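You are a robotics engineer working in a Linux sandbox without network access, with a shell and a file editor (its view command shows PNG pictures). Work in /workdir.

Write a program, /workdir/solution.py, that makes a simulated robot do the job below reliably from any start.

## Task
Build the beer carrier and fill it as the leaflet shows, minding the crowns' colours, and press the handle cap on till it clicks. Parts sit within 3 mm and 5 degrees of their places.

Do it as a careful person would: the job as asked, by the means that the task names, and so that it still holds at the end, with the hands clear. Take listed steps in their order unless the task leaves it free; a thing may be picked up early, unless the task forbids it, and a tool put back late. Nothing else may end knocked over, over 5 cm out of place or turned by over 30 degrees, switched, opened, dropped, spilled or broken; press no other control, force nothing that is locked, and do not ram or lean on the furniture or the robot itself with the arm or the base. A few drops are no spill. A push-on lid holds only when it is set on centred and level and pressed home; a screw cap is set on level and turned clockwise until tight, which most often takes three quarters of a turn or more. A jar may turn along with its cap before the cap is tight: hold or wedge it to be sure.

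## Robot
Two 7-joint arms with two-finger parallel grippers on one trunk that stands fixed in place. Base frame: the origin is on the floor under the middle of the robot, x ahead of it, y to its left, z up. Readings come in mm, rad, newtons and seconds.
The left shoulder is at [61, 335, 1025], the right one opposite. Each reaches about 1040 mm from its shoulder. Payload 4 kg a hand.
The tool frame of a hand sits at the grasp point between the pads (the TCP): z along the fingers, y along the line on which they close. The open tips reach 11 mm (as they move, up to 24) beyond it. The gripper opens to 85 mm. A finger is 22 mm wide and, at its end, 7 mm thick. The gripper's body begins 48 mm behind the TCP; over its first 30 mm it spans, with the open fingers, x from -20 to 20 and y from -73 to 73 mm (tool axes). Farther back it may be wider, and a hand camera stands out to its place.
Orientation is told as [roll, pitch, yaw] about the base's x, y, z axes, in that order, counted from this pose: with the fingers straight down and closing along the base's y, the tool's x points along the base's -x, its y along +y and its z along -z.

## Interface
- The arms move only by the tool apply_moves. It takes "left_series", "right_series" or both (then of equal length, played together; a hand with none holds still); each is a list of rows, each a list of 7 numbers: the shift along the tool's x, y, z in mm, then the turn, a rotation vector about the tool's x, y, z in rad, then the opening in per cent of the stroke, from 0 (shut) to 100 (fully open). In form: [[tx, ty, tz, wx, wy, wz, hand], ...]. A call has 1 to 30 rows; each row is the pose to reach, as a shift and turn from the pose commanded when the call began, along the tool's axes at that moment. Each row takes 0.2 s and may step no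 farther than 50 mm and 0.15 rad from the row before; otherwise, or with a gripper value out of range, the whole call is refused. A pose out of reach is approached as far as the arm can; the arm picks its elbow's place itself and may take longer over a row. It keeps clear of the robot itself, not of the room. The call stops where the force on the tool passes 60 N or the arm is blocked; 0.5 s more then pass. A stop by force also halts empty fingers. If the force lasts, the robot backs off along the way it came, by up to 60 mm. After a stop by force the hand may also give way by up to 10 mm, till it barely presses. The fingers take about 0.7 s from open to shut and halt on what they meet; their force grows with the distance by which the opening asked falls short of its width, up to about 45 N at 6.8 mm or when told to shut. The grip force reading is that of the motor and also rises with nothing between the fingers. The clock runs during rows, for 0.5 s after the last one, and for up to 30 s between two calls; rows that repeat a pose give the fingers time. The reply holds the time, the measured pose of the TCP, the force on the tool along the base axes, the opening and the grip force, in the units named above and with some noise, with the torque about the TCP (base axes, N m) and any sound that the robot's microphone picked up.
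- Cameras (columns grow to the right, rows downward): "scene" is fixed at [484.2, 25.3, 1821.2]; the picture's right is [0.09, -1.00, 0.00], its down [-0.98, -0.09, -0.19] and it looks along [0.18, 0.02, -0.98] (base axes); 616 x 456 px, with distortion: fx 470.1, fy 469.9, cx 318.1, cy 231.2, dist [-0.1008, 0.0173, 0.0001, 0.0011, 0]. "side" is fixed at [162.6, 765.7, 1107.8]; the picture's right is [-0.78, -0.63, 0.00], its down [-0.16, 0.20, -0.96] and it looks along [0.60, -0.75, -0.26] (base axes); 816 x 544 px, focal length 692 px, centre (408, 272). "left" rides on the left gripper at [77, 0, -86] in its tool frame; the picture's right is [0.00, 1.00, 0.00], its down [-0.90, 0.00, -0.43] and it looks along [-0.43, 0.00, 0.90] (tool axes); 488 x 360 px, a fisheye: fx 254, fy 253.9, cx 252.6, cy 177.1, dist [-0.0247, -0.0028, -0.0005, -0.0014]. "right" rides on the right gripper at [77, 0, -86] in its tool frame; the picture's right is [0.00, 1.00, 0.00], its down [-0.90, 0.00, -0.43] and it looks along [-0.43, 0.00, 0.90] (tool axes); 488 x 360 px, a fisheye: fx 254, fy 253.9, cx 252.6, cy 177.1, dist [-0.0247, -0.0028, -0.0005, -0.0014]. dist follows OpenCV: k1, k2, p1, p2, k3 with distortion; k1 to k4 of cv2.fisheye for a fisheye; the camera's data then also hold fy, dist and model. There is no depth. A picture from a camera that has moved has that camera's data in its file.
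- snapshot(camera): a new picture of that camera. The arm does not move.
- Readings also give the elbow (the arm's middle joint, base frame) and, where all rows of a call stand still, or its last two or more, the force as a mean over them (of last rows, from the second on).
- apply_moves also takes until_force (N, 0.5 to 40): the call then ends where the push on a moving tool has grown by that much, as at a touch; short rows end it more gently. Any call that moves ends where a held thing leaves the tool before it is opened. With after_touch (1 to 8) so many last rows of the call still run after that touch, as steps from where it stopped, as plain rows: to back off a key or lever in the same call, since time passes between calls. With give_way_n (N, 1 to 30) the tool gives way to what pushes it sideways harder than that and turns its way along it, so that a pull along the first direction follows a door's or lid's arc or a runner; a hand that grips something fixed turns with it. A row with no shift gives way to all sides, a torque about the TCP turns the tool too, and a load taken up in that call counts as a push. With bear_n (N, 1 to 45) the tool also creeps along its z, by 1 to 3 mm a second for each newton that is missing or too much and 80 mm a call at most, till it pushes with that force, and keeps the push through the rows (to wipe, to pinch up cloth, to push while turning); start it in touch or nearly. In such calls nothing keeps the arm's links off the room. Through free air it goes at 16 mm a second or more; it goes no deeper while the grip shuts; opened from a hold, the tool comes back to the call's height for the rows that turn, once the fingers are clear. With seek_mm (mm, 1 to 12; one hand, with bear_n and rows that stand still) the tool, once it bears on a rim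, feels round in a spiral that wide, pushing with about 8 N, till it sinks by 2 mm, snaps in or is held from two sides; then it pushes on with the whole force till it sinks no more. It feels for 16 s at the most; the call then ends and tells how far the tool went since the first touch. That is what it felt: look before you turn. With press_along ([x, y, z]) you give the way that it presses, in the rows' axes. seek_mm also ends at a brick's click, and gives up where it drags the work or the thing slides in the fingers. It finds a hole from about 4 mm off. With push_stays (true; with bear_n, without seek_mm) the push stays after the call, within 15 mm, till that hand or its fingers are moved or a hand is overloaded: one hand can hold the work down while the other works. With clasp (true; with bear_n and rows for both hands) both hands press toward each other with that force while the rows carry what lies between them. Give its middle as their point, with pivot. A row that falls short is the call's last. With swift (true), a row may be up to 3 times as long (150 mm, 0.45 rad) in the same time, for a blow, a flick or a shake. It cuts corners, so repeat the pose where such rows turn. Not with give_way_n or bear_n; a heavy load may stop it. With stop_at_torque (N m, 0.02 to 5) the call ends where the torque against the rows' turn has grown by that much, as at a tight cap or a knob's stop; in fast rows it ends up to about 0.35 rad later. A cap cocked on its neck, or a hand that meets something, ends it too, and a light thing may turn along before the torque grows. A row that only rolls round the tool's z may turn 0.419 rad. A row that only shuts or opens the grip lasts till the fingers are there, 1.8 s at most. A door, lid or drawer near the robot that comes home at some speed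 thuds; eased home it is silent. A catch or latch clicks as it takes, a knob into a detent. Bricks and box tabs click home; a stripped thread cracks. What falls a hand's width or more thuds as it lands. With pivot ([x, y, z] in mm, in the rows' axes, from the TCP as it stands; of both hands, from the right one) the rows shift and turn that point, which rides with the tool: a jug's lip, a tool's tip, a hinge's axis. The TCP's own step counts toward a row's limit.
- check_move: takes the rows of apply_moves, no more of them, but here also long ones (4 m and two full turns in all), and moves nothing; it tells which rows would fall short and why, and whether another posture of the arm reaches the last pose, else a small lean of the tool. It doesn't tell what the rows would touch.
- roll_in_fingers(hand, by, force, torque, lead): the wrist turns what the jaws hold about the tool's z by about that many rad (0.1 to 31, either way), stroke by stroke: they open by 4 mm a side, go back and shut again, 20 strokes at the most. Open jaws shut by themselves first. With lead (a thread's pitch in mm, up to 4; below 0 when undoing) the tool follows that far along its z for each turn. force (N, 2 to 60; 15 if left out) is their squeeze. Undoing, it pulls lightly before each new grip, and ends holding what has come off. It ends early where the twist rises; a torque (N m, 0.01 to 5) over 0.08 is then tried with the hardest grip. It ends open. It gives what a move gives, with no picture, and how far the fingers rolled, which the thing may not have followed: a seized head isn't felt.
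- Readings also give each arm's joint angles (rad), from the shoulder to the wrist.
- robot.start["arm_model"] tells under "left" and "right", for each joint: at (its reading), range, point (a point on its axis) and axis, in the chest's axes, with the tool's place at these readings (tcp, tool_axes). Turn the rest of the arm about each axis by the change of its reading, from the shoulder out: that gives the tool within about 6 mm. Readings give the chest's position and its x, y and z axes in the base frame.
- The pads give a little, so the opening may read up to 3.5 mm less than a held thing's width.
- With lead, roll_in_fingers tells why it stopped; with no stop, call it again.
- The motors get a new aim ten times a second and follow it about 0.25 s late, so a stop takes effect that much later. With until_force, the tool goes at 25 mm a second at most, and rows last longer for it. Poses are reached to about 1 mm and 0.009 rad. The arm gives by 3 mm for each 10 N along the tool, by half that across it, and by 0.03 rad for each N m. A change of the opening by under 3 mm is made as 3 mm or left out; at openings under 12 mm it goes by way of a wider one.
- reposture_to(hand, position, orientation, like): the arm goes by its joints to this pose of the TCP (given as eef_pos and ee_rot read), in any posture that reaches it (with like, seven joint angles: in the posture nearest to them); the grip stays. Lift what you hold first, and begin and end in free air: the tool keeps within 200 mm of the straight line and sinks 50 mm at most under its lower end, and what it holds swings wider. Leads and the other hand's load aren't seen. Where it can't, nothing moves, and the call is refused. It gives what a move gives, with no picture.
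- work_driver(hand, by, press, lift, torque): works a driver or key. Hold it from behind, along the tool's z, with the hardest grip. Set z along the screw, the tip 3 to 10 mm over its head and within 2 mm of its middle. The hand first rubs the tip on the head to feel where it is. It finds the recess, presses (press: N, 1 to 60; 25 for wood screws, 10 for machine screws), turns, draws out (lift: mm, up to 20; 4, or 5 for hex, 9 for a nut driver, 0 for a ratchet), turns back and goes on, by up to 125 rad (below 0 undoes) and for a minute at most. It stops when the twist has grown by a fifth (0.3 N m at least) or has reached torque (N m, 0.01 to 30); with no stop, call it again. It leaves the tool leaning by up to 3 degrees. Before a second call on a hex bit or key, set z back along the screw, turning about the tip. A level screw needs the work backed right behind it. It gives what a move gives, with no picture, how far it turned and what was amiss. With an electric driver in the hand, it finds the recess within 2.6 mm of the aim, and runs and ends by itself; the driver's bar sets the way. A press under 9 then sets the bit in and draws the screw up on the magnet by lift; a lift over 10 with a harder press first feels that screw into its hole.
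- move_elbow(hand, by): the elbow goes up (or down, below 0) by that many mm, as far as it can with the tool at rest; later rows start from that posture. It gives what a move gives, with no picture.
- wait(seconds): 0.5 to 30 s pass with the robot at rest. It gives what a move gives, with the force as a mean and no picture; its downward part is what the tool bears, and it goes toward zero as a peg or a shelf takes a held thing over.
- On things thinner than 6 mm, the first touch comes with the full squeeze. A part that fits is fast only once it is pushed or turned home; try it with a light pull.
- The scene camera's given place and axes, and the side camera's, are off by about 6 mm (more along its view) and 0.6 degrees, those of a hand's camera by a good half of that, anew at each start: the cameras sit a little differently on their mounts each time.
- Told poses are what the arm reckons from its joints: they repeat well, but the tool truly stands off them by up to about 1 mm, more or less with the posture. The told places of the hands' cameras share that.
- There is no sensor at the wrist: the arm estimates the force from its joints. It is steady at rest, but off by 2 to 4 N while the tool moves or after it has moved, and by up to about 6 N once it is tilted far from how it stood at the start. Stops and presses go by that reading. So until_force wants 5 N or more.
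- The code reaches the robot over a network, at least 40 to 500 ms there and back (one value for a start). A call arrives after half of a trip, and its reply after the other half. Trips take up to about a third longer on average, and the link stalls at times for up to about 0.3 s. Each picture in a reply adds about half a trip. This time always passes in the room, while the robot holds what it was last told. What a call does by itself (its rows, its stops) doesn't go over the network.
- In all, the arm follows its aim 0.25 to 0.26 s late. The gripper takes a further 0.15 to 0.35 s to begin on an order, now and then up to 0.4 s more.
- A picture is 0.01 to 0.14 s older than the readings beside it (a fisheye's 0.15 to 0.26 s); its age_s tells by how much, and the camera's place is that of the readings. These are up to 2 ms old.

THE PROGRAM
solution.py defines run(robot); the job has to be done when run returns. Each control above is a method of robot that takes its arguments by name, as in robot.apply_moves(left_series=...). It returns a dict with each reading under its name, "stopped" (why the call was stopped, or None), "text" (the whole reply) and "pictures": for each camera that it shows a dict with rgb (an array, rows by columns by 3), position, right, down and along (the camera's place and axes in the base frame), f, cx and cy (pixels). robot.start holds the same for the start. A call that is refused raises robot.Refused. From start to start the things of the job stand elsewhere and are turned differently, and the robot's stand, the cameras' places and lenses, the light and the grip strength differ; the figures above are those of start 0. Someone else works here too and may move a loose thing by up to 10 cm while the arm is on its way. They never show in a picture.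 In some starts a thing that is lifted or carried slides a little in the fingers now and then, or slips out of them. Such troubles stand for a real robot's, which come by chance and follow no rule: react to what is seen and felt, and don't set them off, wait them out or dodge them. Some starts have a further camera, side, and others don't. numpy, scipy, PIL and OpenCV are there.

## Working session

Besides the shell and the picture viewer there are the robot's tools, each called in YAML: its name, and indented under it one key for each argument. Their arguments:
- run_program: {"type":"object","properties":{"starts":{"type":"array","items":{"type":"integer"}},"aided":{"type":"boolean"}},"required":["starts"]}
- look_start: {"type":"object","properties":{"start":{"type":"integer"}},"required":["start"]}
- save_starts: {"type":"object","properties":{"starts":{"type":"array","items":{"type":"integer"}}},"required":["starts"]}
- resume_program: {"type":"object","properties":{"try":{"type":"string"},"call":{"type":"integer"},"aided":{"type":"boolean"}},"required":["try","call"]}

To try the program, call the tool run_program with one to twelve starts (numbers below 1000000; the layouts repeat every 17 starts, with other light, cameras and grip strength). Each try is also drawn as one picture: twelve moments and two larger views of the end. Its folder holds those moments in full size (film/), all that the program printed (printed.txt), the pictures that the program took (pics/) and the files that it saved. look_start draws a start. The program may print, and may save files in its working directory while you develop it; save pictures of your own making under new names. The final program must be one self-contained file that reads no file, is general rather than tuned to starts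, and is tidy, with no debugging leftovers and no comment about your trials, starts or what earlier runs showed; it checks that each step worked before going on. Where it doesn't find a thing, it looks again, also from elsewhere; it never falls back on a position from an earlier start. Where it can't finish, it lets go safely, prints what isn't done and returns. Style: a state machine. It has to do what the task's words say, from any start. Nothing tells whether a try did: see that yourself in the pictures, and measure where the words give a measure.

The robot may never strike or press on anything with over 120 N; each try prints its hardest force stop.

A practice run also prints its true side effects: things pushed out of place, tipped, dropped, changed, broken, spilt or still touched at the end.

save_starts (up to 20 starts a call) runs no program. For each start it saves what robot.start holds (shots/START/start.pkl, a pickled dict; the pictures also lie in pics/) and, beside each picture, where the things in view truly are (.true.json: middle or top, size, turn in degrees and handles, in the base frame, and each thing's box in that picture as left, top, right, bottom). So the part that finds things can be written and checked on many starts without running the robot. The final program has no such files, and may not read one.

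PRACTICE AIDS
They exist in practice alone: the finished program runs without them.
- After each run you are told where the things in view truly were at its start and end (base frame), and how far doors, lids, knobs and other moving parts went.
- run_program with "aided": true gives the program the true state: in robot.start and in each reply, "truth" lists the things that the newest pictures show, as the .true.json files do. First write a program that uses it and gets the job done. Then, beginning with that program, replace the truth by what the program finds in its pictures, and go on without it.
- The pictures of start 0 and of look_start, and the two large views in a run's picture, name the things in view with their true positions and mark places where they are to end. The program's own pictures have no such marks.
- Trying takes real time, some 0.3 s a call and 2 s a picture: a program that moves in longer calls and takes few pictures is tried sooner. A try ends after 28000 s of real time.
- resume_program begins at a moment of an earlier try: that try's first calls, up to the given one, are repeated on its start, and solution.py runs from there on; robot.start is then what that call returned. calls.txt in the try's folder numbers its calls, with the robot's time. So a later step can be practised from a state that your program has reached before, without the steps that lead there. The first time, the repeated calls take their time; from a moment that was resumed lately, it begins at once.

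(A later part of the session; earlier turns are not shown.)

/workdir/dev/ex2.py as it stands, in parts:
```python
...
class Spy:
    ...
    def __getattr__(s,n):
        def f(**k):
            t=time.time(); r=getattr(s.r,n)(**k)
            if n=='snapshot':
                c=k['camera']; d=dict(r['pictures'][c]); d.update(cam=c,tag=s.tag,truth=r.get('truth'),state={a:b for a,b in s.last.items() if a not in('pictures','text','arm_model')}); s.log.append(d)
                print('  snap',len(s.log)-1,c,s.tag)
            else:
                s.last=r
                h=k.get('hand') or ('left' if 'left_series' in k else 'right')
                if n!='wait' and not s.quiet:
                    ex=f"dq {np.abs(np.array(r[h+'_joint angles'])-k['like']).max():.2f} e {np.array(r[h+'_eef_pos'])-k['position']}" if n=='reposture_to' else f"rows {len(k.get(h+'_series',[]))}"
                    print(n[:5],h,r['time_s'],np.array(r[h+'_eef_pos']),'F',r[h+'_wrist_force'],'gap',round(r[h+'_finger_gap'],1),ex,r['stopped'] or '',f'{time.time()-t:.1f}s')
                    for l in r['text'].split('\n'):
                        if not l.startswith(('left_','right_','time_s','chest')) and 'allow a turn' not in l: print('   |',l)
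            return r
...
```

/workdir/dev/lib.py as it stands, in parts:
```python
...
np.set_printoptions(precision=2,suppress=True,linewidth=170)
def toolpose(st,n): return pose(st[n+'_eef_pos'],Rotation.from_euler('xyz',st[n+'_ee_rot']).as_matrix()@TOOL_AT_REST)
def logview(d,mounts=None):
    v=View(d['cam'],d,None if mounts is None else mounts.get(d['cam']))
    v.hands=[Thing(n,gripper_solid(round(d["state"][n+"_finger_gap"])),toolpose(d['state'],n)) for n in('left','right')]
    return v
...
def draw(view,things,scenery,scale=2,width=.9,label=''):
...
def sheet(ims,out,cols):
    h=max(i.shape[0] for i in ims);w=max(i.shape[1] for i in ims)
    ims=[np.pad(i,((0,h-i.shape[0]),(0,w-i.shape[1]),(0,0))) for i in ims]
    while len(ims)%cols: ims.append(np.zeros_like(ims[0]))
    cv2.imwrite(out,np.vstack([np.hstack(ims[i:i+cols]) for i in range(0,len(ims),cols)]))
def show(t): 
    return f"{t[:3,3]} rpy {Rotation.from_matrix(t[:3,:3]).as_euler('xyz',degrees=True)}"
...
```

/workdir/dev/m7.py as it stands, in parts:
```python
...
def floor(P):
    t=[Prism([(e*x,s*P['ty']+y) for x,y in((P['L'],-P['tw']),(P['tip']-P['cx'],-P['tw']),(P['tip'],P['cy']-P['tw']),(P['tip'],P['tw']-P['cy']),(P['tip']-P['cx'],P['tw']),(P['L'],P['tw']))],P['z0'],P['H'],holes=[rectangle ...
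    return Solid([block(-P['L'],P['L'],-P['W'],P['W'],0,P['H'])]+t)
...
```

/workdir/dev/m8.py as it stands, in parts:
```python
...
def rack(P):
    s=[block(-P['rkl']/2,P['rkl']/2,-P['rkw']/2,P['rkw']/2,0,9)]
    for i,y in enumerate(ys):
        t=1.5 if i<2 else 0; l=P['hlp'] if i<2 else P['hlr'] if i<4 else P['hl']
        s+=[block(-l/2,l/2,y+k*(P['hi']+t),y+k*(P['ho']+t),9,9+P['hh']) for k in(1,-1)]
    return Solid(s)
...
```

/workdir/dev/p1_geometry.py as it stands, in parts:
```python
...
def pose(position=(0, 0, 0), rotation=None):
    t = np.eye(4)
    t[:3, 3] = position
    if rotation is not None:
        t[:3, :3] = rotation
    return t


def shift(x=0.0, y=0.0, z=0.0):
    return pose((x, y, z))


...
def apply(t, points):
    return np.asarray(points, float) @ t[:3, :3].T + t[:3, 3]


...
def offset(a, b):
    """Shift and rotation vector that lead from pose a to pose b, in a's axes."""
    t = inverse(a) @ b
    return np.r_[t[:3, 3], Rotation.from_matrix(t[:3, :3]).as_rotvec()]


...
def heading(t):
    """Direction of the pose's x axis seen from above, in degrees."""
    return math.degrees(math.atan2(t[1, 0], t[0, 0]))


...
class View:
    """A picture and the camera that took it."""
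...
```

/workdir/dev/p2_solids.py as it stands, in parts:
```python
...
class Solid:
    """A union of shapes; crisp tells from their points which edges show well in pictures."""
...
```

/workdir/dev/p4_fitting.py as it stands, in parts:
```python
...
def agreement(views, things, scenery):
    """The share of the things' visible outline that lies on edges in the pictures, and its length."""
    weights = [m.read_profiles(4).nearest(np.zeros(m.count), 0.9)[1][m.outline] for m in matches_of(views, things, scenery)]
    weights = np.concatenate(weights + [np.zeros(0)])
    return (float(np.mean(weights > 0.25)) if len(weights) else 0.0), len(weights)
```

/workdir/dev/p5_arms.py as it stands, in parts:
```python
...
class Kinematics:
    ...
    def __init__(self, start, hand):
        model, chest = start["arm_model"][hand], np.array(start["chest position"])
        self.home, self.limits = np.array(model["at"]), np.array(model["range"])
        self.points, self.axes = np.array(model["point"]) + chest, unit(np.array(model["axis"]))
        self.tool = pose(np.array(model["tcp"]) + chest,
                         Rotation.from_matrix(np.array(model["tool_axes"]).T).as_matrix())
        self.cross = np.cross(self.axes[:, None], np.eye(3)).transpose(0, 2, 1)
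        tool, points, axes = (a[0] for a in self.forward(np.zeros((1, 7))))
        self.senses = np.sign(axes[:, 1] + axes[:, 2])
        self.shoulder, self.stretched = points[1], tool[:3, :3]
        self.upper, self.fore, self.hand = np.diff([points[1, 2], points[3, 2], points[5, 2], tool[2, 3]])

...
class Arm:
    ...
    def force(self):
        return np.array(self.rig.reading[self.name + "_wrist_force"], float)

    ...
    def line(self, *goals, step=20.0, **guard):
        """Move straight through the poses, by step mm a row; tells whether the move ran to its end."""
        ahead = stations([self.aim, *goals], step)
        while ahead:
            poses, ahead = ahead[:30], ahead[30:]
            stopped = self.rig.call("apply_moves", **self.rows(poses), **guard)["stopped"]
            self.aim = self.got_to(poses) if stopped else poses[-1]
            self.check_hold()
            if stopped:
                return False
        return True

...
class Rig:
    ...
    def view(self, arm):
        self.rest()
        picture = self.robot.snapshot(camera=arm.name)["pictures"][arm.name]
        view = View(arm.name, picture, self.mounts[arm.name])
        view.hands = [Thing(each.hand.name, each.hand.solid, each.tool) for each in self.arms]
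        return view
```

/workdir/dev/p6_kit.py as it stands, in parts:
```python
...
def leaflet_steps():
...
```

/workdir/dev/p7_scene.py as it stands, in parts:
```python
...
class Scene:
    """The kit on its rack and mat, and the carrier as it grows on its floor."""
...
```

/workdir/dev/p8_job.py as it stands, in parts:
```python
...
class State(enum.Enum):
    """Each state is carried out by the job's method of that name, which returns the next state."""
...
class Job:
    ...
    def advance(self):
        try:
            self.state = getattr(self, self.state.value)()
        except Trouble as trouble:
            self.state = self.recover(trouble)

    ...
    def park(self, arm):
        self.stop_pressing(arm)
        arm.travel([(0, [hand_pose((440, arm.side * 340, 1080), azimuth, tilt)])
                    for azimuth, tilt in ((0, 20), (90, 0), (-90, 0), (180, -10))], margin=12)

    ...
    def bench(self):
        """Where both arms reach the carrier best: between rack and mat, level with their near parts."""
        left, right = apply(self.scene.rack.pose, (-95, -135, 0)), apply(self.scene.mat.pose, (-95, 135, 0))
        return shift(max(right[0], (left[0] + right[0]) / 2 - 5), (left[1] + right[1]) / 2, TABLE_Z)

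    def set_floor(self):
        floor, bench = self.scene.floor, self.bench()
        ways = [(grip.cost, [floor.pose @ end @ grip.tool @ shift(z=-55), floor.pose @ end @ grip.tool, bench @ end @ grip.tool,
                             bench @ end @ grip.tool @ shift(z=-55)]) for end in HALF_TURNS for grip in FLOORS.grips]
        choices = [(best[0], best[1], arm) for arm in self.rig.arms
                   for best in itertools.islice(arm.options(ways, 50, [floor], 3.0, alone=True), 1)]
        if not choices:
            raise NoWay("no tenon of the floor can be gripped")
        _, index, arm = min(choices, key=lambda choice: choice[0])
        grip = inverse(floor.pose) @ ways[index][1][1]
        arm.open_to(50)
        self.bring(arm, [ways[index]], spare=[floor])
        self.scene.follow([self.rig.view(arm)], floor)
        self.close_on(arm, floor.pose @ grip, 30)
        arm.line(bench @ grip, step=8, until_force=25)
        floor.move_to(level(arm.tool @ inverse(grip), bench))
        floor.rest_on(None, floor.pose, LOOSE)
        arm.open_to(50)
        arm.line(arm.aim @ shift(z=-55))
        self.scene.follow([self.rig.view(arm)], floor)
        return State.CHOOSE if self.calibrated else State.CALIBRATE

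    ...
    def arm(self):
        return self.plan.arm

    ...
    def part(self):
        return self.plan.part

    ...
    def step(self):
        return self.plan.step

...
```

```bash
cd /workdir/dev && python3 - <<'EOF'
s=open('p8_job.py').read()
a=s.index('        left, right = apply(self.scene.rack.pose');b=s.index('    def set_floor')
s=s[:a]+'''        left, right = apply(self.scene.rack.pose, (-100, -135, 0)), apply(self.scene.mat.pose, (-104, 135, 0))
        return shift(right[0] - 0.5 * max(heading(self.scene.mat.pose), 0), (left[1] + right[1]) / 2, TABLE_Z)

'''+s[b:]
s=s.replace('''        return shift(right[0] - 0.5 * max(heading(self.scene.mat.pose), 0), (left[1] + right[1]) / 2, TABLE_Z)''','''        return shift(right[0], (left[1] + right[1]) / 2, TABLE_Z)''')
s=s.replace('(440, arm.side * 340, 1080)','(370, arm.side * 430, 1100)')
open('p8_job.py','w').write(s)
EOF
(python3 dry.py q 0 1 2 3 4 5 6 7 8 > /tmp/d1.txt & python3 dry.py q 9 10 11 12 13 14 15 16 > /tmp/d2.txt; wait; cat /tmp/d1.txt /tmp/d2.txt | grep -v "^handle cap" | cut -c1-150)
```

```text
start 0 done 19 of 19 transit 515s cpu 45s calls 401
carry: the right arm finds no clear way
handle                     l part17 grip0 cost 2.8 | fetch 2x 8s cpu0.9 carry 0x 0s cpu12.0
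start 1 done 17 of 19 transit 476s cpu 55s calls 368
start 2 done 19 of 19 transit 513s cpu 44s calls 400
start 3 done 19 of 19 transit 503s cpu 44s calls 396
align: the left arm finds no clear way
yellow bottle of the far r r part12 grip1 cost 1.0 | fetch 3x 10s cpu0.3 carry 4x 10s cpu1.4 align 0x 0s cpu3.4
start 4 done 11 of 19 transit 401s cpu 30s calls 272
start 5 done 19 of 19 transit 511s cpu 42s calls 397
start 6 done 19 of 19 transit 513s cpu 45s calls 402
start 7 done 19 of 19 transit 510s cpu 45s calls 397
start 8 done 19 of 19 transit 517s cpu 46s calls 400
start 9 done 19 of 19 transit 515s cpu 48s calls 400
start 10 done 19 of 19 transit 531s cpu 49s calls 407
start 11 done 19 of 19 transit 517s cpu 45s calls 400
align: the left arm finds no clear way
yellow bottle of the far r r part12 grip1 cost 1.0 | fetch 3x 9s cpu0.3 carry 4x 10s cpu1.7 align 0x 0s cpu3.8
start 12 done 11 of 19 transit 400s cpu 30s calls 270
start 13 done 19 of 19 transit 515s cpu 42s calls 399
carry: the right arm finds no clear way
handle                     l part17 grip0 cost 2.8 | fetch 2x 9s cpu0.7 carry 0x 0s cpu7.3
start 14 done 17 of 19 transit 472s cpu 46s calls 366
choose: there is no way to fit the left cross divider
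right cross divider        l part5 grip4 cost 1.5 | fetch 3x 6s cpu0.5 carry 3x 6s cpu1.8 align 1x 1s cpu0.1 check 1x 1s cpu0.1
start 15 done 9 of 19 transit 329s cpu 19s calls 222
carry: the left arm finds no clear way
right cross divider        l part6 grip4 cost 1.5 | fetch 4x 8s cpu0.6 carry 2x 8s cpu7.5
start 16 done 8 of 19 transit 331s cpu 27s calls 217
```

```bash
cd /workdir/dev && cut -c1-200 ../runs/006_start0/calls.txt; cat > harness.py <<'EOF'
"""Development wrapper: log to a file, checkpoints, overlays."""
import lib,time,io,traceback,sys,os
from lib import *
LOG=None
def log(*a): print(*a,file=LOG,flush=True)
class Spy:
    def __init__(s,robot,n=0): s.r=robot; s.start=robot.start; s.Refused=robot.Refused; s.n=n; s.last=robot.start; s.truth=None
    def __getattr__(s,name):
        def f(**k):
            s.n+=1
            try: r=getattr(s.r,name)(**k)
            except s.Refused as e: log(f'  #{s.n} {name} REFUSED {e}'); raise
            if r.get('truth'): s.truth=r['truth']
            if name=='snapshot': return r
            s.last=r
            for h in [k['hand']] if 'hand' in k else [h for h in('left','right') if h+'_series' in k]:
                ex=f"rows {len(k[h+'_series'])} {np.round(k[h+'_series'][-1][:3],1)}" if name=='apply_moves' else ''
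                log(f"  #{s.n} {name[:5]} {h[0]} t{r['time_s']:.0f}",np.round(r[h+'_eef_pos'],1),'F',r[h+'_wrist_force'],'M',r[h+'_moment'],'gap',round(r[h+'_finger_gap'],1),ex,{a:b for a,b in k.items() if np.isscalar(b) and a!='hand'} or '','STOP '+r['stopped'][:90] if r['stopped'] else '')
            for l in r['text'].split('\n'):
                if l.strip() and not l.startswith(('left_','right_','time_s','chest','stopped in row')) and 'allow a turn' not in l: log('     |',l[:200])
            return r
        return f
def table():
    t={k:v for k,v in vars(lib).items() if isinstance(v,(Solid,Kind))}
    return t
class P(pickle.Pickler):
    def persistent_id(s,o):
        if isinstance(o,Spy): return 'robot'
        if isinstance(o,(Solid,Kind)):
            for k,v in s.t.items():
                if v is o: return k
def dump(o,path):
    with open(path,'wb') as f: p=P(f); p.t=table(); p.dump(o)
def load(path,robot=None):
    class U(pickle.Unpickler):
        def persistent_load(s,k): return robot if k=='robot' else getattr(lib,k)
    with open(path,'rb') as f: return U(f).load()
def slim(views):
    for v in views: v.__dict__.pop('ridges',None)
View.__getstate__=lambda s:{k:(v.astype(np.uint8) if k=='image' else v) for k,v in s.__dict__.items() if k not in('linear','ridges')}
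def _set(s,d): s.__dict__.update(d); s.image=s.image.astype(np.float32); s.linear=(s.image/255)**GAMMA
View.__setstate__=_set
Solid.__getstate__=lambda s:{k:v for k,v in s.__dict__.items() if k not in('edges','skin')}
def strip(job):
    job.rig.reading={k:v for k,v in job.rig.reading.items() if k not in('pictures',)}
def fmt(six): return f'[{six[0]:.1f} {six[1]:.1f} {six[2]:.1f} | '+' '.join(f'{np.degrees(a):.1f}' for a in six[3:])+']'
def go(robot,resume=None,until=None):
    global LOG
    LOG=open('log.txt','w'); os.makedirs('ck',exist_ok=True); os.makedirs('fit',exist_ok=True)
    spy=Spy(robot)
    if resume:
        job=load(f'/workdir/runs/{resume[0]}/ck/{resume[1]:04d}.pkl',spy); spy.n=resume[1]
        old=job.steps; job.steps=leaflet_steps()
        for a,b in zip(old,job.steps): b.part=a.part
        if job.plan and job.plan.step in old: job.plan=job.plan._replace(step=job.steps[old.index(job.plan.step)])
        fresh=Job.__new__(Job)
        try:
            robot.start.setdefault('arm_model',pickle.load(open('/workdir/shots/0/start.pkl','rb'))['arm_model'])
            Job.__init__(fresh,spy)
            for o,n in((job,fresh),(job.scene,fresh.scene),(job.rig,fresh.rig),(job.rig.left,fresh.rig.left),(job.rig.right,fresh.rig.right)):
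                for k,v in vars(n).items(): vars(o).setdefault(k,v)
        except Exception as e: log('no defaults',e)
    else: job=Job(spy)
    follow=Scene.follow; count=[0]
    def spy_follow(sc,views,*bases,**k):
        count[0]+=1; tag=f'{spy.n:04d}_{count[0]}'; strip(job); dump((sc,views,bases,k),f'fit/{tag}.pkl'); before=[b.pose for b in bases]; t=time.process_time()
        try: return follow(sc,views,*bases,**k)
        finally:
            log(f'  FIT {tag}',' ; '.join(f'{b.name} moved {fmt(offset(p@b.pivot,b.pose@b.pivot))} '+' '.join('%.2f/%d'%agreement([v],b.family,sc.things) for v in views) for b,p in zip(bases,before)),f'cpu {time.process_time()-t:.1f}')
    Scene.follow=spy_follow
    short=Job.short_of_seat
    def spy_short(s): r=short(s); log('  short',r); return r
    Job.short_of_seat=spy_short
    lib.print=lambda *a:(log('PRINT',*a),print(*a))
    try:
        while job.state is not State.END:
            strip(job); dump(job,f'ck/{spy.n:04d}.pkl') if not os.path.exists(f'ck/{spy.n:04d}.pkl') else None
            if until and until(job): break
            st=job.state; log(f'== {st.value} @{spy.n} t{spy.last["time_s"]:.0f}',job.plan.step.name if job.plan and st is not State.CHOOSE else '')
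            job.advance()
            if st is State.CHOOSE and job.state is State.FETCH: log('  plan',job.step.name,job.arm.name,'part',job.scene.parts.index(job.part),'grip',[g is job.plan.grip for g in job.part.kind.grips].index(True),f'cost {job.plan.cost:.1f}')
            if st is State.CALIBRATE: log('  mounts',*[fmt(offset(np.eye(4),m)) for m in job.rig.mounts.values()],'floor',show(job.scene.floor.pose))
            if st is State.CHECK: log('  placed',job.step.name,fmt(offset(job.scene.floor.pose@job.step.seat,job.part.pose)),'floor',show(job.scene.floor.pose))
    except Exception:
        log(traceback.format_exc()); print(traceback.format_exc()[-600:])
    print('done',sum(s.part is not None for s in job.steps),'of',len(job.steps))
    return job
EOF
cat > fv.py <<'EOF'
"""python3 fv.py run tag... : redo the fit and draw it to v/a.png"""
import sys,glob
from harness import *
ims=[]
for tag in sys.argv[2:]:
    for f in sorted(glob.glob(f'/workdir/runs/{sys.argv[1]}*/fit/{int(tag):04d}_*.pkl'))[:1]:
        sc,views,bases,k=load(f); before=[b.pose for b in bases]
        try: sc.follow(views,*bases,**k)
        except Trouble as e: print(tag,e)
        print(tag,' ; '.join(f'{b.name} {fmt(offset(p@b.pivot,b.pose@b.pivot))} '+' '.join('%.2f/%d'%agreement([v],b.family,sc.things) for v in views) for b,p in zip(bases,before)))
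        ims+=[draw(v,[t for b in bases for t in b.family],sc.things,2 if len(sys.argv)<5 else 1.3,label=f'{tag} {v.name}') for v in views]
sheet(ims,'/workdir/v/a.png',2 if len(sys.argv)<5 else 3)
EOF
cat > ../solution.py <<'EOF'
import sys; sys.path.insert(0,'/workdir/dev')
import harness
def run(robot): harness.go(robot)
EOF
```

```text
1 10.3 s reposture_to
2 20.6 s reposture_to
3 21.8 s wait
4 21.9 s snapshot
5 22.1 s snapshot
6 22.4 s snapshot
```

run_program:
  starts: [0,2,5,9]
  aided: true

```text
start 0: the program ran to its end; ended at 169 s after 70 calls; force stops 0; side effects: wj floor is still touched; wj end1 is still touched; picture: runs/007_start0/film.png
truly, at the start (base frame, mm): carrier floor middle [673.0, 41.0, 752.0], turned -99.0 degrees; end panel middle [700.0, 459.0, 872.0], turned 3.0 degrees; end panel middle [702.0, 417.0, 872.0], turned 3.0 degrees; side rail middle [703.0, 375.0, 779.0], turned 3.0 degrees; side rail middle [705.0, 336.0, 779.0], turned 3.0 degrees; long divider middle [707.0, 297.0, 779.0], turned 3.0 degrees; cross divider middle [709.0, 258.0, 779.0], turned 3.0 degrees; cross divider middle [710.0, 219.0, 779.0], turned 3.0 degrees; locking peg middle [633.0, -166.0, 772.0], turned -94.0 degrees; locking peg middle [630.0, -218.0, 772.0], turned -94.0 degrees; locking peg middle [627.0, -270.0, 772.0], turned -94.0 degrees; locking peg middle [623.0, -322.0, 772.0], turned -94.0 degrees; stout beer bottle middle [720.0, -187.0, 834.0], turned -144.0 degrees; pale beer bottle middle [714.0, -277.0, 834.0], turned -119.0 degrees; amber beer bottle middle [708.0, -366.0, 834.0], turned -94.0 degrees; pale beer bottle middle [808.0, -193.0, 834.0], turned -69.0 degrees
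truly, at the end (base frame, mm): carrier floor middle [599.0, 37.0, 752.0], turned -90.0 degrees; end panel middle [700.0, 459.0, 872.0], turned 3.0 degrees; end panel middle [599.0, -107.0, 864.0], turned 0.0 degrees; side rail middle [703.0, 375.0, 779.0], turned 3.0 degrees; side rail middle [705.0, 336.0, 779.0], turned 3.0 degrees; long divider middle [707.0, 297.0, 779.0], turned 3.0 degrees; cross divider middle [709.0, 258.0, 779.0], turned 3.0 degrees; cross divider middle [710.0, 219.0, 779.0], turned 3.0 degrees; locking peg middle [633.0, -166.0, 772.0], turned -94.0 degrees; locking peg middle [630.0, -218.0, 772.0], turned -94.0 degrees; locking peg middle [627.0, -270.0, 772.0], turned -94.0 degrees; locking peg middle [623.0, -322.0, 772.0], turned -94.0 degrees; stout beer bottle middle [720.0, -187.0, 834.0], turned -144.0 degrees; pale beer bottle middle [714.0, -277.0, 834.0], turned -119.0 degrees; amber beer bottle middle [708.0, -366.0, 834.0], turned -94.0 degrees; pale beer bottle middle [808.0, -193.0, 834.0], turned -69.0 degrees
slide_on: the end panel does not meet the table
done 0 of 19

start 2: the program ran to its end; ended at 715 s after 358 calls; force stops 0; side effects: wj cross0 is still touched; picture: runs/007_start2/film.png
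truly, at the start (base frame, mm): carrier floor middle [687.0, 32.0, 752.0], turned -81.0 degrees; end panel middle [699.0, 462.0, 872.0], turned -1.0 degrees; end panel middle [698.0, 420.0, 872.0], turned -1.0 degrees; side rail middle [697.0, 378.0, 779.0], turned -1.0 degrees; side rail middle [696.0, 339.0, 779.0], turned -1.0 degrees; long divider middle [695.0, 300.0, 779.0], turned -1.0 degrees; cross divider middle [694.0, 261.0, 779.0], turned -1.0 degrees; cross divider middle [693.0, 222.0, 779.0], turned -1.0 degrees; locking peg middle [631.0, -168.0, 772.0], turned -93.0 degrees; locking peg middle [628.0, -220.0, 772.0], turned -93.0 degrees; locking peg middle [625.0, -272.0, 772.0], turned -93.0 degrees; locking peg middle [622.0, -324.0, 772.0], turned -93.0 degrees; stout beer bottle middle [718.0, -188.0, 834.0], turned -143.0 degrees; pale beer bottle middle [713.0, -278.0, 834.0], turned -118.0 degrees; amber beer bottle middle [707.0, -368.0, 834.0], turned -93.0 degrees; pale beer bottle middle [806.0, -193.0, 834.0], turned -68.0 degrees
truly, at the end (base frame, mm): carrier floor middle [606.0, 33.0, 752.0], turned -89.0 degrees; end panel middle [605.0, 135.0, 863.0], turned 1.0 degrees; end panel middle [607.0, -69.0, 863.0], turned 1.0 degrees; side rail middle [673.0, 34.0, 810.0], turned -89.0 degrees; side rail middle [540.0, 32.0, 810.0], turned -89.0 degrees; long divider middle [695.0, 300.0, 779.0], turned -1.0 degrees; cross divider middle [602.0, 66.0, 840.0], turned 1.0 degrees; cross divider middle [607.0, 0.0, 810.0], turned 1.0 degrees; locking peg middle [571.0, -80.0, 768.0], turned -90.0 degrees; locking peg middle [640.0, 147.0, 768.0], turned 91.0 degrees; locking peg middle [644.0, -79.0, 768.0], turned -89.0 degrees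; locking peg middle [568.0, 146.0, 768.0], turned -90.0 degrees; stout beer bottle middle [718.0, -188.0, 834.0], turned -143.0 degrees; pale beer bottle middle [713.0, -278.0, 834.0], turned -118.0 degrees; amber beer bottle middle [707.0, -368.0, 834.0], turned -93.0 degrees; pale beer bottle middle [806.0, -193.0, 834.0], turned -68.0 degrees
lower: the cross divider does not go down into its seat
done 9 of 19

start 5: the program ran to its end; ended at 125 s after 46 calls; force stops 0; side effects: none; picture: runs/007_start5/film.png
truly, at the start (base frame, mm): carrier floor middle [654.0, 27.0, 752.0], turned -88.0 degrees; end panel middle [676.0, 455.0, 872.0], turned 8.0 degrees; end panel middle [682.0, 414.0, 872.0], turned 8.0 degrees; side rail middle [689.0, 372.0, 779.0], turned 8.0 degrees; side rail middle [694.0, 334.0, 779.0], turned 8.0 degrees; long divider middle [700.0, 295.0, 779.0], turned 8.0 degrees; cross divider middle [706.0, 256.0, 779.0], turned 8.0 degrees; cross divider middle [712.0, 218.0, 779.0], turned 8.0 degrees; locking peg middle [632.0, -170.0, 772.0], turned -90.0 degrees; locking peg middle [632.0, -222.0, 772.0], turned -90.0 degrees; locking peg middle [632.0, -274.0, 772.0], turned -90.0 degrees; locking peg middle [632.0, -326.0, 772.0], turned -90.0 degrees; stout beer bottle middle [720.0, -185.0, 834.0], turned -140.0 degrees; pale beer bottle middle [720.0, -275.0, 834.0], turned -115.0 degrees; amber beer bottle middle [720.0, -365.0, 834.0], turned -90.0 degrees; pale beer bottle middle [808.0, -185.0, 834.0], turned -65.0 degrees
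truly, at the end (base frame, mm): carrier floor middle [599.0, 19.0, 752.0], turned -90.0 degrees; end panel middle [676.0, 455.0, 872.0], turned 8.0 degrees; end panel middle [682.0, 414.0, 872.0], turned 8.0 degrees; side rail middle [689.0, 372.0, 779.0], turned 8.0 degrees; side rail middle [694.0, 334.0, 779.0], turned 8.0 degrees; long divider middle [700.0, 295.0, 779.0], turned 8.0 degrees; cross divider middle [706.0, 256.0, 779.0], turned 8.0 degrees; cross divider middle [712.0, 218.0, 779.0], turned 8.0 degrees; locking peg middle [632.0, -170.0, 772.0], turned -90.0 degrees; locking peg middle [632.0, -222.0, 772.0], turned -90.0 degrees; locking peg middle [632.0, -274.0, 772.0], turned -90.0 degrees; locking peg middle [632.0, -326.0, 772.0], turned -90.0 degrees; stout beer bottle middle [720.0, -185.0, 834.0], turned -140.0 degrees; pale beer bottle middle [720.0, -275.0, 834.0], turned -115.0 degrees; amber beer bottle middle [720.0, -365.0, 834.0], turned -90.0 degrees; pale beer bottle middle [808.0, -185.0, 834.0], turned -65.0 degrees
calibrate: the crowns' colours are not clear
done 0 of 19

start 9: the program ran to its end; ended at 68 s after 27 calls; force stops 0; side effects: none; picture: runs/007_start9/film.png
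truly, at the start (base frame, mm): carrier floor middle [640.0, 16.0, 752.0], turned -95.0 degrees; end panel middle [713.0, 440.0, 872.0], turned 2.0 degrees; end panel middle [715.0, 398.0, 872.0], turned 2.0 degrees; side rail middle [716.0, 356.0, 779.0], turned 2.0 degrees; side rail middle [717.0, 317.0, 779.0], turned 2.0 degrees; long divider middle [718.0, 278.0, 779.0], turned 2.0 degrees; cross divider middle [719.0, 239.0, 779.0], turned 2.0 degrees; cross divider middle [720.0, 200.0, 779.0], turned 2.0 degrees; locking peg middle [638.0, -175.0, 772.0], turned -89.0 degrees; locking peg middle [639.0, -227.0, 772.0], turned -89.0 degrees; locking peg middle [640.0, -279.0, 772.0], turned -89.0 degrees; locking peg middle [640.0, -331.0, 772.0], turned -89.0 degrees; stout beer bottle middle [726.0, -189.0, 834.0], turned -139.0 degrees; pale beer bottle middle [728.0, -279.0, 834.0], turned -114.0 degrees; amber beer bottle middle [729.0, -369.0, 834.0], turned -89.0 degrees; pale beer bottle middle [814.0, -187.0, 834.0], turned -64.0 degrees
truly, at the end (base frame, mm): carrier floor middle [674.0, 13.0, 752.0], turned -90.0 degrees; end panel middle [713.0, 440.0, 872.0], turned 2.0 degrees; end panel middle [715.0, 398.0, 872.0], turned 2.0 degrees; side rail middle [716.0, 356.0, 779.0], turned 2.0 degrees; side rail middle [717.0, 317.0, 779.0], turned 2.0 degrees; long divider middle [718.0, 278.0, 779.0], turned 2.0 degrees; cross divider middle [719.0, 239.0, 779.0], turned 2.0 degrees; cross divider middle [720.0, 200.0, 779.0], turned 2.0 degrees; locking peg middle [638.0, -175.0, 772.0], turned -89.0 degrees; locking peg middle [639.0, -227.0, 772.0], turned -89.0 degrees; locking peg middle [640.0, -279.0, 772.0], turned -89.0 degrees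; locking peg middle [640.0, -331.0, 772.0], turned -89.0 degrees; stout beer bottle middle [726.0, -189.0, 834.0], turned -139.0 degrees; pale beer bottle middle [728.0, -279.0, 834.0], turned -114.0 degrees; amber beer bottle middle [729.0, -369.0, 834.0], turned -89.0 degrees; pale beer bottle middle [814.0, -187.0, 834.0], turned -64.0 degrees
calibrate: the floor is not where it was
done 0 of 19
```

```bash
cd /workdir; ls; ls dev runs; wc -l dev/p[0-9]_*.py dev/harness.py; cat dev/p0_*.py dev/p1_*.py dev/p2_*.py
```

```text
dev
pics
runs
shots
solution.py
start0
v
dev:
__pycache__
dry.py
ex.py
ex2.py
ex3.py
fake.py
fv.py
geo.py
harness.py
kin.py
layouts.pkl
lib.py
lm.py
log.pkl
m1.py
m2.py
m3.py
m4.py
m5.py
m6.py
m7.py
m8.py
mont.py
mounts0.pkl
mounts5.pkl
old
ortho.py
p0_head.py
p1_geometry.py
p2_solids.py
p3_models.py
p4_fitting.py
p5_arms.py
p6_kit.py
p7_scene.py
p8_job.py
pfit.py
t1.py
t2.py
t3.py
t4.py
t5.py

runs:
002_start0
003_start0
004_start0
005_start0
006_start0
006_start1
006_start10
006_start12
006_start2
006_start3
006_start4
006_start5
006_start6
006_start7
006_start8
006_start9
007_start0
007_start2
007_start5
007_start9
   13 dev/p0_head.py
  147 dev/p1_geometry.py
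  248 dev/p2_solids.py
  104 dev/p3_models.py
  214 dev/p4_fitting.py
  381 dev/p5_arms.py
   88 dev/p6_kit.py
  106 dev/p7_scene.py
  363 dev/p8_job.py
   87 dev/harness.py
 1751 total
"""Builds the beer carrier, fills it as the leaflet shows and presses the handle's cap on."""

import collections
import enum
import functools
import itertools
import math

import cv2
import numpy as np
from scipy.sparse.csgraph import dijkstra
from scipy.spatial.distance import cdist
from scipy.spatial.transform import Rotation
# ----------------------------------------------------------------------------
# Poses (4 x 4 matrices, mm) and cameras
# ----------------------------------------------------------------------------

TOOL_AT_REST = np.diag([-1.0, 1.0, -1.0])
GAMMA = 2.2
UP = np.array([0.0, 0.0, 1.0])
EYE, EYE_SLANT = (77.0, 0.0, -86.0), 25.5


def pose(position=(0, 0, 0), rotation=None):
    t = np.eye(4)
    t[:3, 3] = position
    if rotation is not None:
        t[:3, :3] = rotation
    return t


def shift(x=0.0, y=0.0, z=0.0):
    return pose((x, y, z))


def turn(axis, degrees):
    return pose(rotation=Rotation.from_euler(axis, degrees, degrees=True).as_matrix())


def inverse(t):
    return pose(-t[:3, :3].T @ t[:3, 3], t[:3, :3].T)


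def apply(t, points):
    return np.asarray(points, float) @ t[:3, :3].T + t[:3, 3]


def nudge(six):
    """The pose for a shift and a rotation vector."""
    return pose(six[:3], Rotation.from_rotvec(six[3:]).as_matrix())


def offset(a, b):
    """Shift and rotation vector that lead from pose a to pose b, in a's axes."""
    t = inverse(a) @ b
    return np.r_[t[:3, 3], Rotation.from_matrix(t[:3, :3]).as_rotvec()]


def carried_over(t):
    """The matrix that turns a small nudge of a pose into that of the pose followed by t."""
    back = t[:3, :3].T
    return np.block([[back, back @ np.cross(np.eye(3), t[:3, 3]).T], [np.zeros((3, 3)), back]])


def heading(t):
    """Direction of the pose's x axis seen from above, in degrees."""
    return math.degrees(math.atan2(t[1, 0], t[0, 0]))


def upright(position, degrees):
    return shift(*position) @ turn("z", degrees)


def wrap(degrees, period=360.0):
    return (degrees + period / 2) % period - period / 2


def unit(v):
    return v / np.maximum(np.linalg.norm(v, axis=-1, keepdims=True), 1e-9)


def hand_pose(position, azimuth, tilt):
    """Fingers down, then tilted towards the azimuth; the camera rides on the upper side."""
    return upright(position, azimuth) @ turn("y", -tilt) @ turn("x", 180)


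def looking(target, distance, azimuth, tilt, above=12.0):
    """The hand's pose from which its camera has the target so many degrees above the picture's middle."""
    hand = hand_pose((0, 0, 0), azimuth, tilt)
    sight = (hand @ turn("y", above - EYE_SLANT))[:3, 2]
    return shift(*(np.asarray(target) - distance * sight - apply(hand, EYE))) @ hand


class View:
    """A picture and the camera that took it."""

    def __init__(self, name, picture, mount=None):
        axes = np.array([picture["right"], picture["down"], picture["along"]], float).T
        self.name = name
        self.told = pose(picture["position"], Rotation.from_matrix(axes).as_matrix())
        self.mount = np.eye(4) if mount is None else mount
        self.pose = self.told @ self.mount
        self.focal = np.array([picture["f"], picture.get("fy", picture["f"])], float)
        self.centre = np.array([picture["cx"], picture["cy"]], float)
        self.fisheye = picture.get("model") == "fisheye"
        self.dist = np.r_[np.asarray(picture.get("dist", []), float), np.zeros(5)][:5]
        self.image = np.asarray(picture["rgb"], np.float32)
        self.linear = (self.image / 255) ** GAMMA
        self.hands = []

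    def pixels(self, local):
        """Pixels of points given in the camera's own axes."""
        k = self.dist
        if self.fisheye:
            r = np.hypot(local[..., 0], local[..., 1]) + 1e-9
            a = np.minimum(np.arctan2(r, local[..., 2]), 1.45)
            a2 = a * a
            bent = a * (1 + a2 * (k[0] + a2 * (k[1] + a2 * (k[2] + a2 * k[3]))))
            flat = local[..., :2] * (bent / r)[..., None]
        else:
            depth = np.maximum(local[..., 2], 1.0)
            x, y = np.clip(local[..., 0] / depth, -1.5, 1.5), np.clip(local[..., 1] / depth, -1.5, 1.5)
            r2 = x * x + y * y
            gain = 1 + r2 * (k[0] + r2 * (k[1] + r2 * k[4]))
            flat = np.stack([x * gain + 2 * k[2] * x * y + k[3] * (r2 + 2 * x * x),
                             y * gain + 2 * k[3] * x * y + k[2] * (r2 + 2 * y * y)], -1)
        return flat * self.focal + self.centre

    def project(self, points):
        return self.pixels(apply(inverse(self.pose), points))

    def ridges(self):
        """For each of eight directions, how much each pixel looks like lying near an edge that runs so."""
        soft = cv2.GaussianBlur(self.image, (0, 0), 1.0)
        gain = np.sqrt(130 / (soft.mean(-1) + 30)) / 8
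        across, down = cv2.Sobel(soft, cv2.CV_32F, 1, 0), cv2.Sobel(soft, cv2.CV_32F, 0, 1)
        sizes = [gain * np.linalg.norm(down * math.cos(a) - across * math.sin(a), axis=-1)
                 for a in np.arange(8) * math.pi / 8]
        maps = []
        for i, size in enumerate(sizes):
            clean = np.maximum(size - sizes[i - 4], 0)
            near = cv2.GaussianBlur(cv2.dilate(clean ** 2 / (clean ** 2 + 7.0 ** 2), np.ones((3, 3))), (0, 0), 1.5)
            maps.append(near - 0.6 * cv2.GaussianBlur(near, (0, 0), 10))
        return np.array(maps)

    def shows(self, pixels, margin=3.0):
        height, width = self.image.shape[:2]
        inside = ((pixels >= margin) & (pixels <= np.array([width, height]) - 1 - margin)).all(-1)
        if self.fisheye:
            inside &= np.linalg.norm((pixels - self.centre) / self.focal, axis=-1) < 1.02
        return inside

    def light(self, pixels):
        """The picture in linear light, sampled at a two-dimensional array of pixels."""
        grid = pixels.astype(np.float32)
        return cv2.remap(self.linear, grid[..., 0], grid[..., 1], cv2.INTER_CUBIC, borderMode=cv2.BORDER_REPLICATE)

    def colours(self, pixels):
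        return 255 * np.maximum(self.light(pixels), 0) ** (1 / GAMMA)
# ----------------------------------------------------------------------------
# Solids: every thing is a union of extruded or turned outlines
# ----------------------------------------------------------------------------

ALONG_Z = np.eye(3)
ALONG_Y = np.array([[1.0, 0, 0], [0, 0, -1], [0, 1, 0]])
ALONG_X = np.array([[0.0, 0, 1], [1, 0, 0], [0, 1, 0]])


class Outline:
    """A flat shape with holes."""

    def __init__(self, border, holes=()):
        self.rings = [self.wound(border, 1)] + [self.wound(hole, -1) for hole in holes]
        self.starts = np.vstack(self.rings)
        self.sides = np.vstack([np.roll(ring, -1, 0) - ring for ring in self.rings])

    @staticmethod
    def wound(ring, sense):
        ring = np.array(ring, float)
        following = np.roll(ring, -1, 0)
        area = np.sum(ring[:, 0] * following[:, 1] - ring[:, 1] * following[:, 0])
        return ring if area * sense > 0 else ring[::-1]

    def encloses(self, flat):
        rel = flat[:, None] - self.starts
        spans = (rel[..., 1] < 0) != (rel[..., 1] < self.sides[:, 1])
        left = (self.sides[:, 0] * rel[..., 1] - self.sides[:, 1] * rel[..., 0]) * self.sides[:, 1] > 0
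        return (spans & left).sum(1) % 2 == 1

    def distance(self, flat):
        """Signed distance of points, below zero inside."""
        rel = flat[:, None] - self.starts
        along = np.clip((rel * self.sides).sum(-1) / (self.sides ** 2).sum(-1), 0, 1)
        gap = np.linalg.norm(rel - along[..., None] * self.sides, axis=-1).min(1)
        return np.where(self.encloses(flat), -gap, gap)

    def meets(self, first, way):
        """Which of the segments touch the shape."""
        rel = self.starts - first[:, None]
        det = way[:, None, 0] * self.sides[:, 1] - way[:, None, 1] * self.sides[:, 0]
        det[np.abs(det) < 1e-9] = 1e-9
        on_way = (rel[..., 0] * self.sides[:, 1] - rel[..., 1] * self.sides[:, 0]) / det
        on_side = (rel[..., 0] * way[:, None, 1] - rel[..., 1] * way[:, None, 0]) / det
        crosses = ((on_way > 0) & (on_way < 1) & (on_side >= 0) & (on_side <= 1)).any(1)
        return crosses | self.encloses(first + way / 2)


def edge_samples(a, b, first, second, sharp, spacing):
    """Rows of point, direction, both faces' normals and whether the edge is sharp."""
    length = np.linalg.norm(b - a)
    trim = 1.0 if length > 6 else 0.0
    count = int(max(1, round((length - 2 * trim) / (spacing if length > 25 else spacing / 2))))
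    steps = trim + (np.arange(count) + 0.5) * (length - 2 * trim) / count
    return np.c_[a + np.outer(steps, (b - a) / length), np.tile(np.r_[(b - a) / length, first, second, sharp], (count, 1))]


def through_box(box, points, eye):
    """The sight lines from the points to the eye, and at which shares of them they enter and leave the box."""
    ray = eye - points
    ray[np.abs(ray) < 1e-6] = 1e-6
    limits = (box[:, None] - points) / ray
    return ray, np.maximum(limits.min(0).max(1), 0), np.minimum(limits.max(0).min(1), 1)


class Shape:
    """Part of a solid; its axes map its own (u, v, depth) to the solid's."""

    def blocks(self, points, eye):
        """Which sight lines from the points to the eye pass through the shape."""
        local = points @ self.axes
        ray, enter, leave = through_box(self.box, local, eye @ self.axes)
        hit = leave > enter
        if hit.any():
            hit[hit] = self.meets(local[hit] + ray[hit] * enter[hit, None], ray[hit] * (leave - enter)[hit, None])
        return hit

    def edges(self, spacing):
        rows = np.vstack([edge_samples(*edge, spacing) for edge in self.lines()])
        rows[:, :12] = (rows[:, :12].reshape(-1, 3) @ self.axes.T).reshape(-1, 12)
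        return rows


class Prism(Shape):
    """An outline extruded from low to high."""

    def __init__(self, border, low, high, axes=ALONG_Z, holes=()):
        self.outline, self.low, self.high, self.axes = Outline(border, holes), low, high, axes
        self.box = np.array([np.r_[self.outline.starts.min(0), low], np.r_[self.outline.starts.max(0), high]])

    def distance(self, points):
        local = points @ self.axes
        across = self.outline.distance(local[:, :2])
        deep = np.maximum(self.low - local[:, 2], local[:, 2] - self.high)
        return np.hypot(np.maximum(across, 0), np.maximum(deep, 0)) + np.minimum(np.maximum(across, deep), 0)

    def meets(self, first, way):
        return self.outline.meets(first[:, :2], way[:, :2])

    def lines(self):
        for ring in self.outline.rings:
            sides = unit(np.roll(ring, -1, 0) - ring)
            normals = np.c_[sides[:, 1], -sides[:, 0], np.zeros(len(ring))]
            for i, corner in enumerate(ring):
                following = ring[(i + 1) % len(ring)]
                yield np.r_[corner, self.low], np.r_[following, self.low], normals[i], -UP, 1
                yield np.r_[corner, self.high], np.r_[following, self.high], normals[i], UP, 1
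                yield (np.r_[corner, self.low], np.r_[corner, self.high], normals[i - 1], normals[i],
                       normals[i - 1] @ normals[i] < 0.5)


class Turned(Shape):
    """A profile of (radius, depth) from the axis round to the axis, turned about it."""

    FACETS = 32

    def __init__(self, profile, axes=ALONG_Z):
        self.profile, self.outline, self.axes = np.array(profile, float), Outline(mirrored(profile)), axes
        (_, low), (radius, high) = self.profile.min(0), self.profile.max(0)
        self.box = np.array([[-radius, -radius, low], [radius, radius, high]])

    @staticmethod
    def flat(local):
        return np.c_[np.hypot(local[:, 0], local[:, 1]), local[:, 2]]

    def distance(self, points):
        return self.outline.distance(self.flat(points @ self.axes))

    def meets(self, first, way):
        along = first[:, None] + np.linspace(0.03, 0.97, 12)[:, None] * way[:, None]
        return self.outline.encloses(self.flat(along.reshape(-1, 3))).reshape(len(first), -1).any(1)

    def lines(self):
        sides = unit(np.diff(self.profile, axis=0))
        normals = np.c_[sides[:, 1], -sides[:, 0]]

        def spun(flat, facet):
            angle = facet * 2 * math.pi / self.FACETS
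            return np.array([flat[0] * math.cos(angle), flat[0] * math.sin(angle), flat[1]])

        for facet in range(self.FACETS):
            for i, (corner, following) in enumerate(zip(self.profile, self.profile[1:])):
                if i > 0:
                    yield (spun(corner, facet), spun(corner, facet + 1), spun(normals[i - 1], facet + 0.5),
                           spun(normals[i], facet + 0.5), normals[i - 1] @ normals[i] < 0.5)
                if abs(corner[1] - following[1]) > 2.5 and min(corner[0], following[0]) > 0:
                    yield (spun(corner, facet), spun(following, facet), spun(normals[i], facet - 0.5),
                           spun(normals[i], facet + 0.5), 0)


class Solid:
    """A union of shapes; crisp tells from their points which edges show well in pictures."""

    def __init__(self, shapes, spacing=4.0, crisp=None):
        self.shapes, self.spacing, self.crisp = shapes, spacing, crisp
        corners = np.vstack([shape.box @ shape.axes.T for shape in shapes])
        self.box = np.array([corners.min(0), corners.max(0)])

    def edges(self):
        """Edge samples, without the seams where two shapes join."""
        kept = []
        for shape in self.shapes:
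            rows = shape.edges(self.spacing)
            for other in self.shapes:
                for sense in (1, -1) if other is not shape else ():
                    rows = rows[other.distance(rows[:, :3] + 0.2 * sense * (rows[:, 6:9] - rows[:, 9:12])) > -0.1]
            kept.append(rows)
        rows = np.vstack(kept)
        return rows if self.crisp is None else rows[self.crisp(*rows[:, :3].T)]

    def skin(self):
        """A few points, as balls without size, that stand for the solid where it is carried."""
        points = np.vstack([shape.edges(10.0)[:, :3] for shape in self.shapes])
        points = points[np.unique(np.floor(points / 9), axis=0, return_index=True)[1]]
        return np.c_[points, np.zeros(len(points))]

    def distance(self, points):
        return np.min([shape.distance(points) for shape in self.shapes], 0)

    def blocks(self, points, eye):
        _, enter, leave = through_box(self.box, points, eye)
        hit = leave > enter
        if hit.any():
            hit[hit] = np.any([shape.blocks(points[hit], eye) for shape in self.shapes], 0)
        return hit


class Thing:
    """A solid at a pose, and where it is expected: within its play of a seat on its anchor."""

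    def __init__(self, name, solid, place=None):
        self.name, self.solid, self.pose = name, solid, np.eye(4) if place is None else place
        self.anchor, self.riders = None, []
        self.seat, self.play, self.pivot = self.pose, np.zeros(6), np.eye(4)

    def rest_on(self, anchor, seat, play, pivot=np.eye(4)):
        """Without an anchor the seat is in the base frame; the play holds along and about the pivot's axes."""
        if self.anchor is not None:
            self.anchor.riders.remove(self)
        self.anchor, self.seat, self.play, self.pivot = anchor, seat, np.array(play, float), pivot
        if anchor is not None:
            anchor.riders.append(self)
        return self

    @property
    def expected(self):
        return self.seat if self.anchor is None else self.anchor.pose @ self.seat

    @property
    def family(self):
        return [self] + [thing for rider in self.riders for thing in rider.family]

    def move_to(self, place):
        change = place @ inverse(self.pose)
        for thing in self.family:
            moved = change @ thing.pose
            thing.pose = pose(moved[:3, 3], Rotation.from_matrix(moved[:3, :3]).as_matrix())

    def blocks(self, points, eye):
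        back = inverse(self.pose)
        return self.solid.blocks(apply(back, points), apply(back, eye))

    def clearance(self, balls, within=30.0):
        """The least gap to any of the balls (rows of centre and radius), told up to a limit."""
        local = apply(inverse(self.pose), balls[:, :3])
        box = self.solid.box
        rough = np.linalg.norm(np.maximum(np.maximum(box[0] - local, local - box[1]), 0), axis=1) - balls[:, 3]
        near = rough < within
        return min(within, (self.solid.distance(local[near]) - balls[near, 3]).min()) if near.any() else within


def rectangle(u0, u1, v0, v1):
    return [(u0, v0), (u1, v0), (u1, v1), (u0, v1)]


def circle(radius, u=0.0, v=0.0, corners=32):
    angles = np.arange(corners) * 2 * np.pi / corners
    return np.c_[u + radius * np.cos(angles), v + radius * np.sin(angles)]


def mirrored(half):
    return list(half) + [(-u, v) for u, v in reversed(half) if u != 0]


def block(x0, x1, y0, y1, z0, z1):
    return Prism(rectangle(x0, x1, y0, y1), z0, z1)
```

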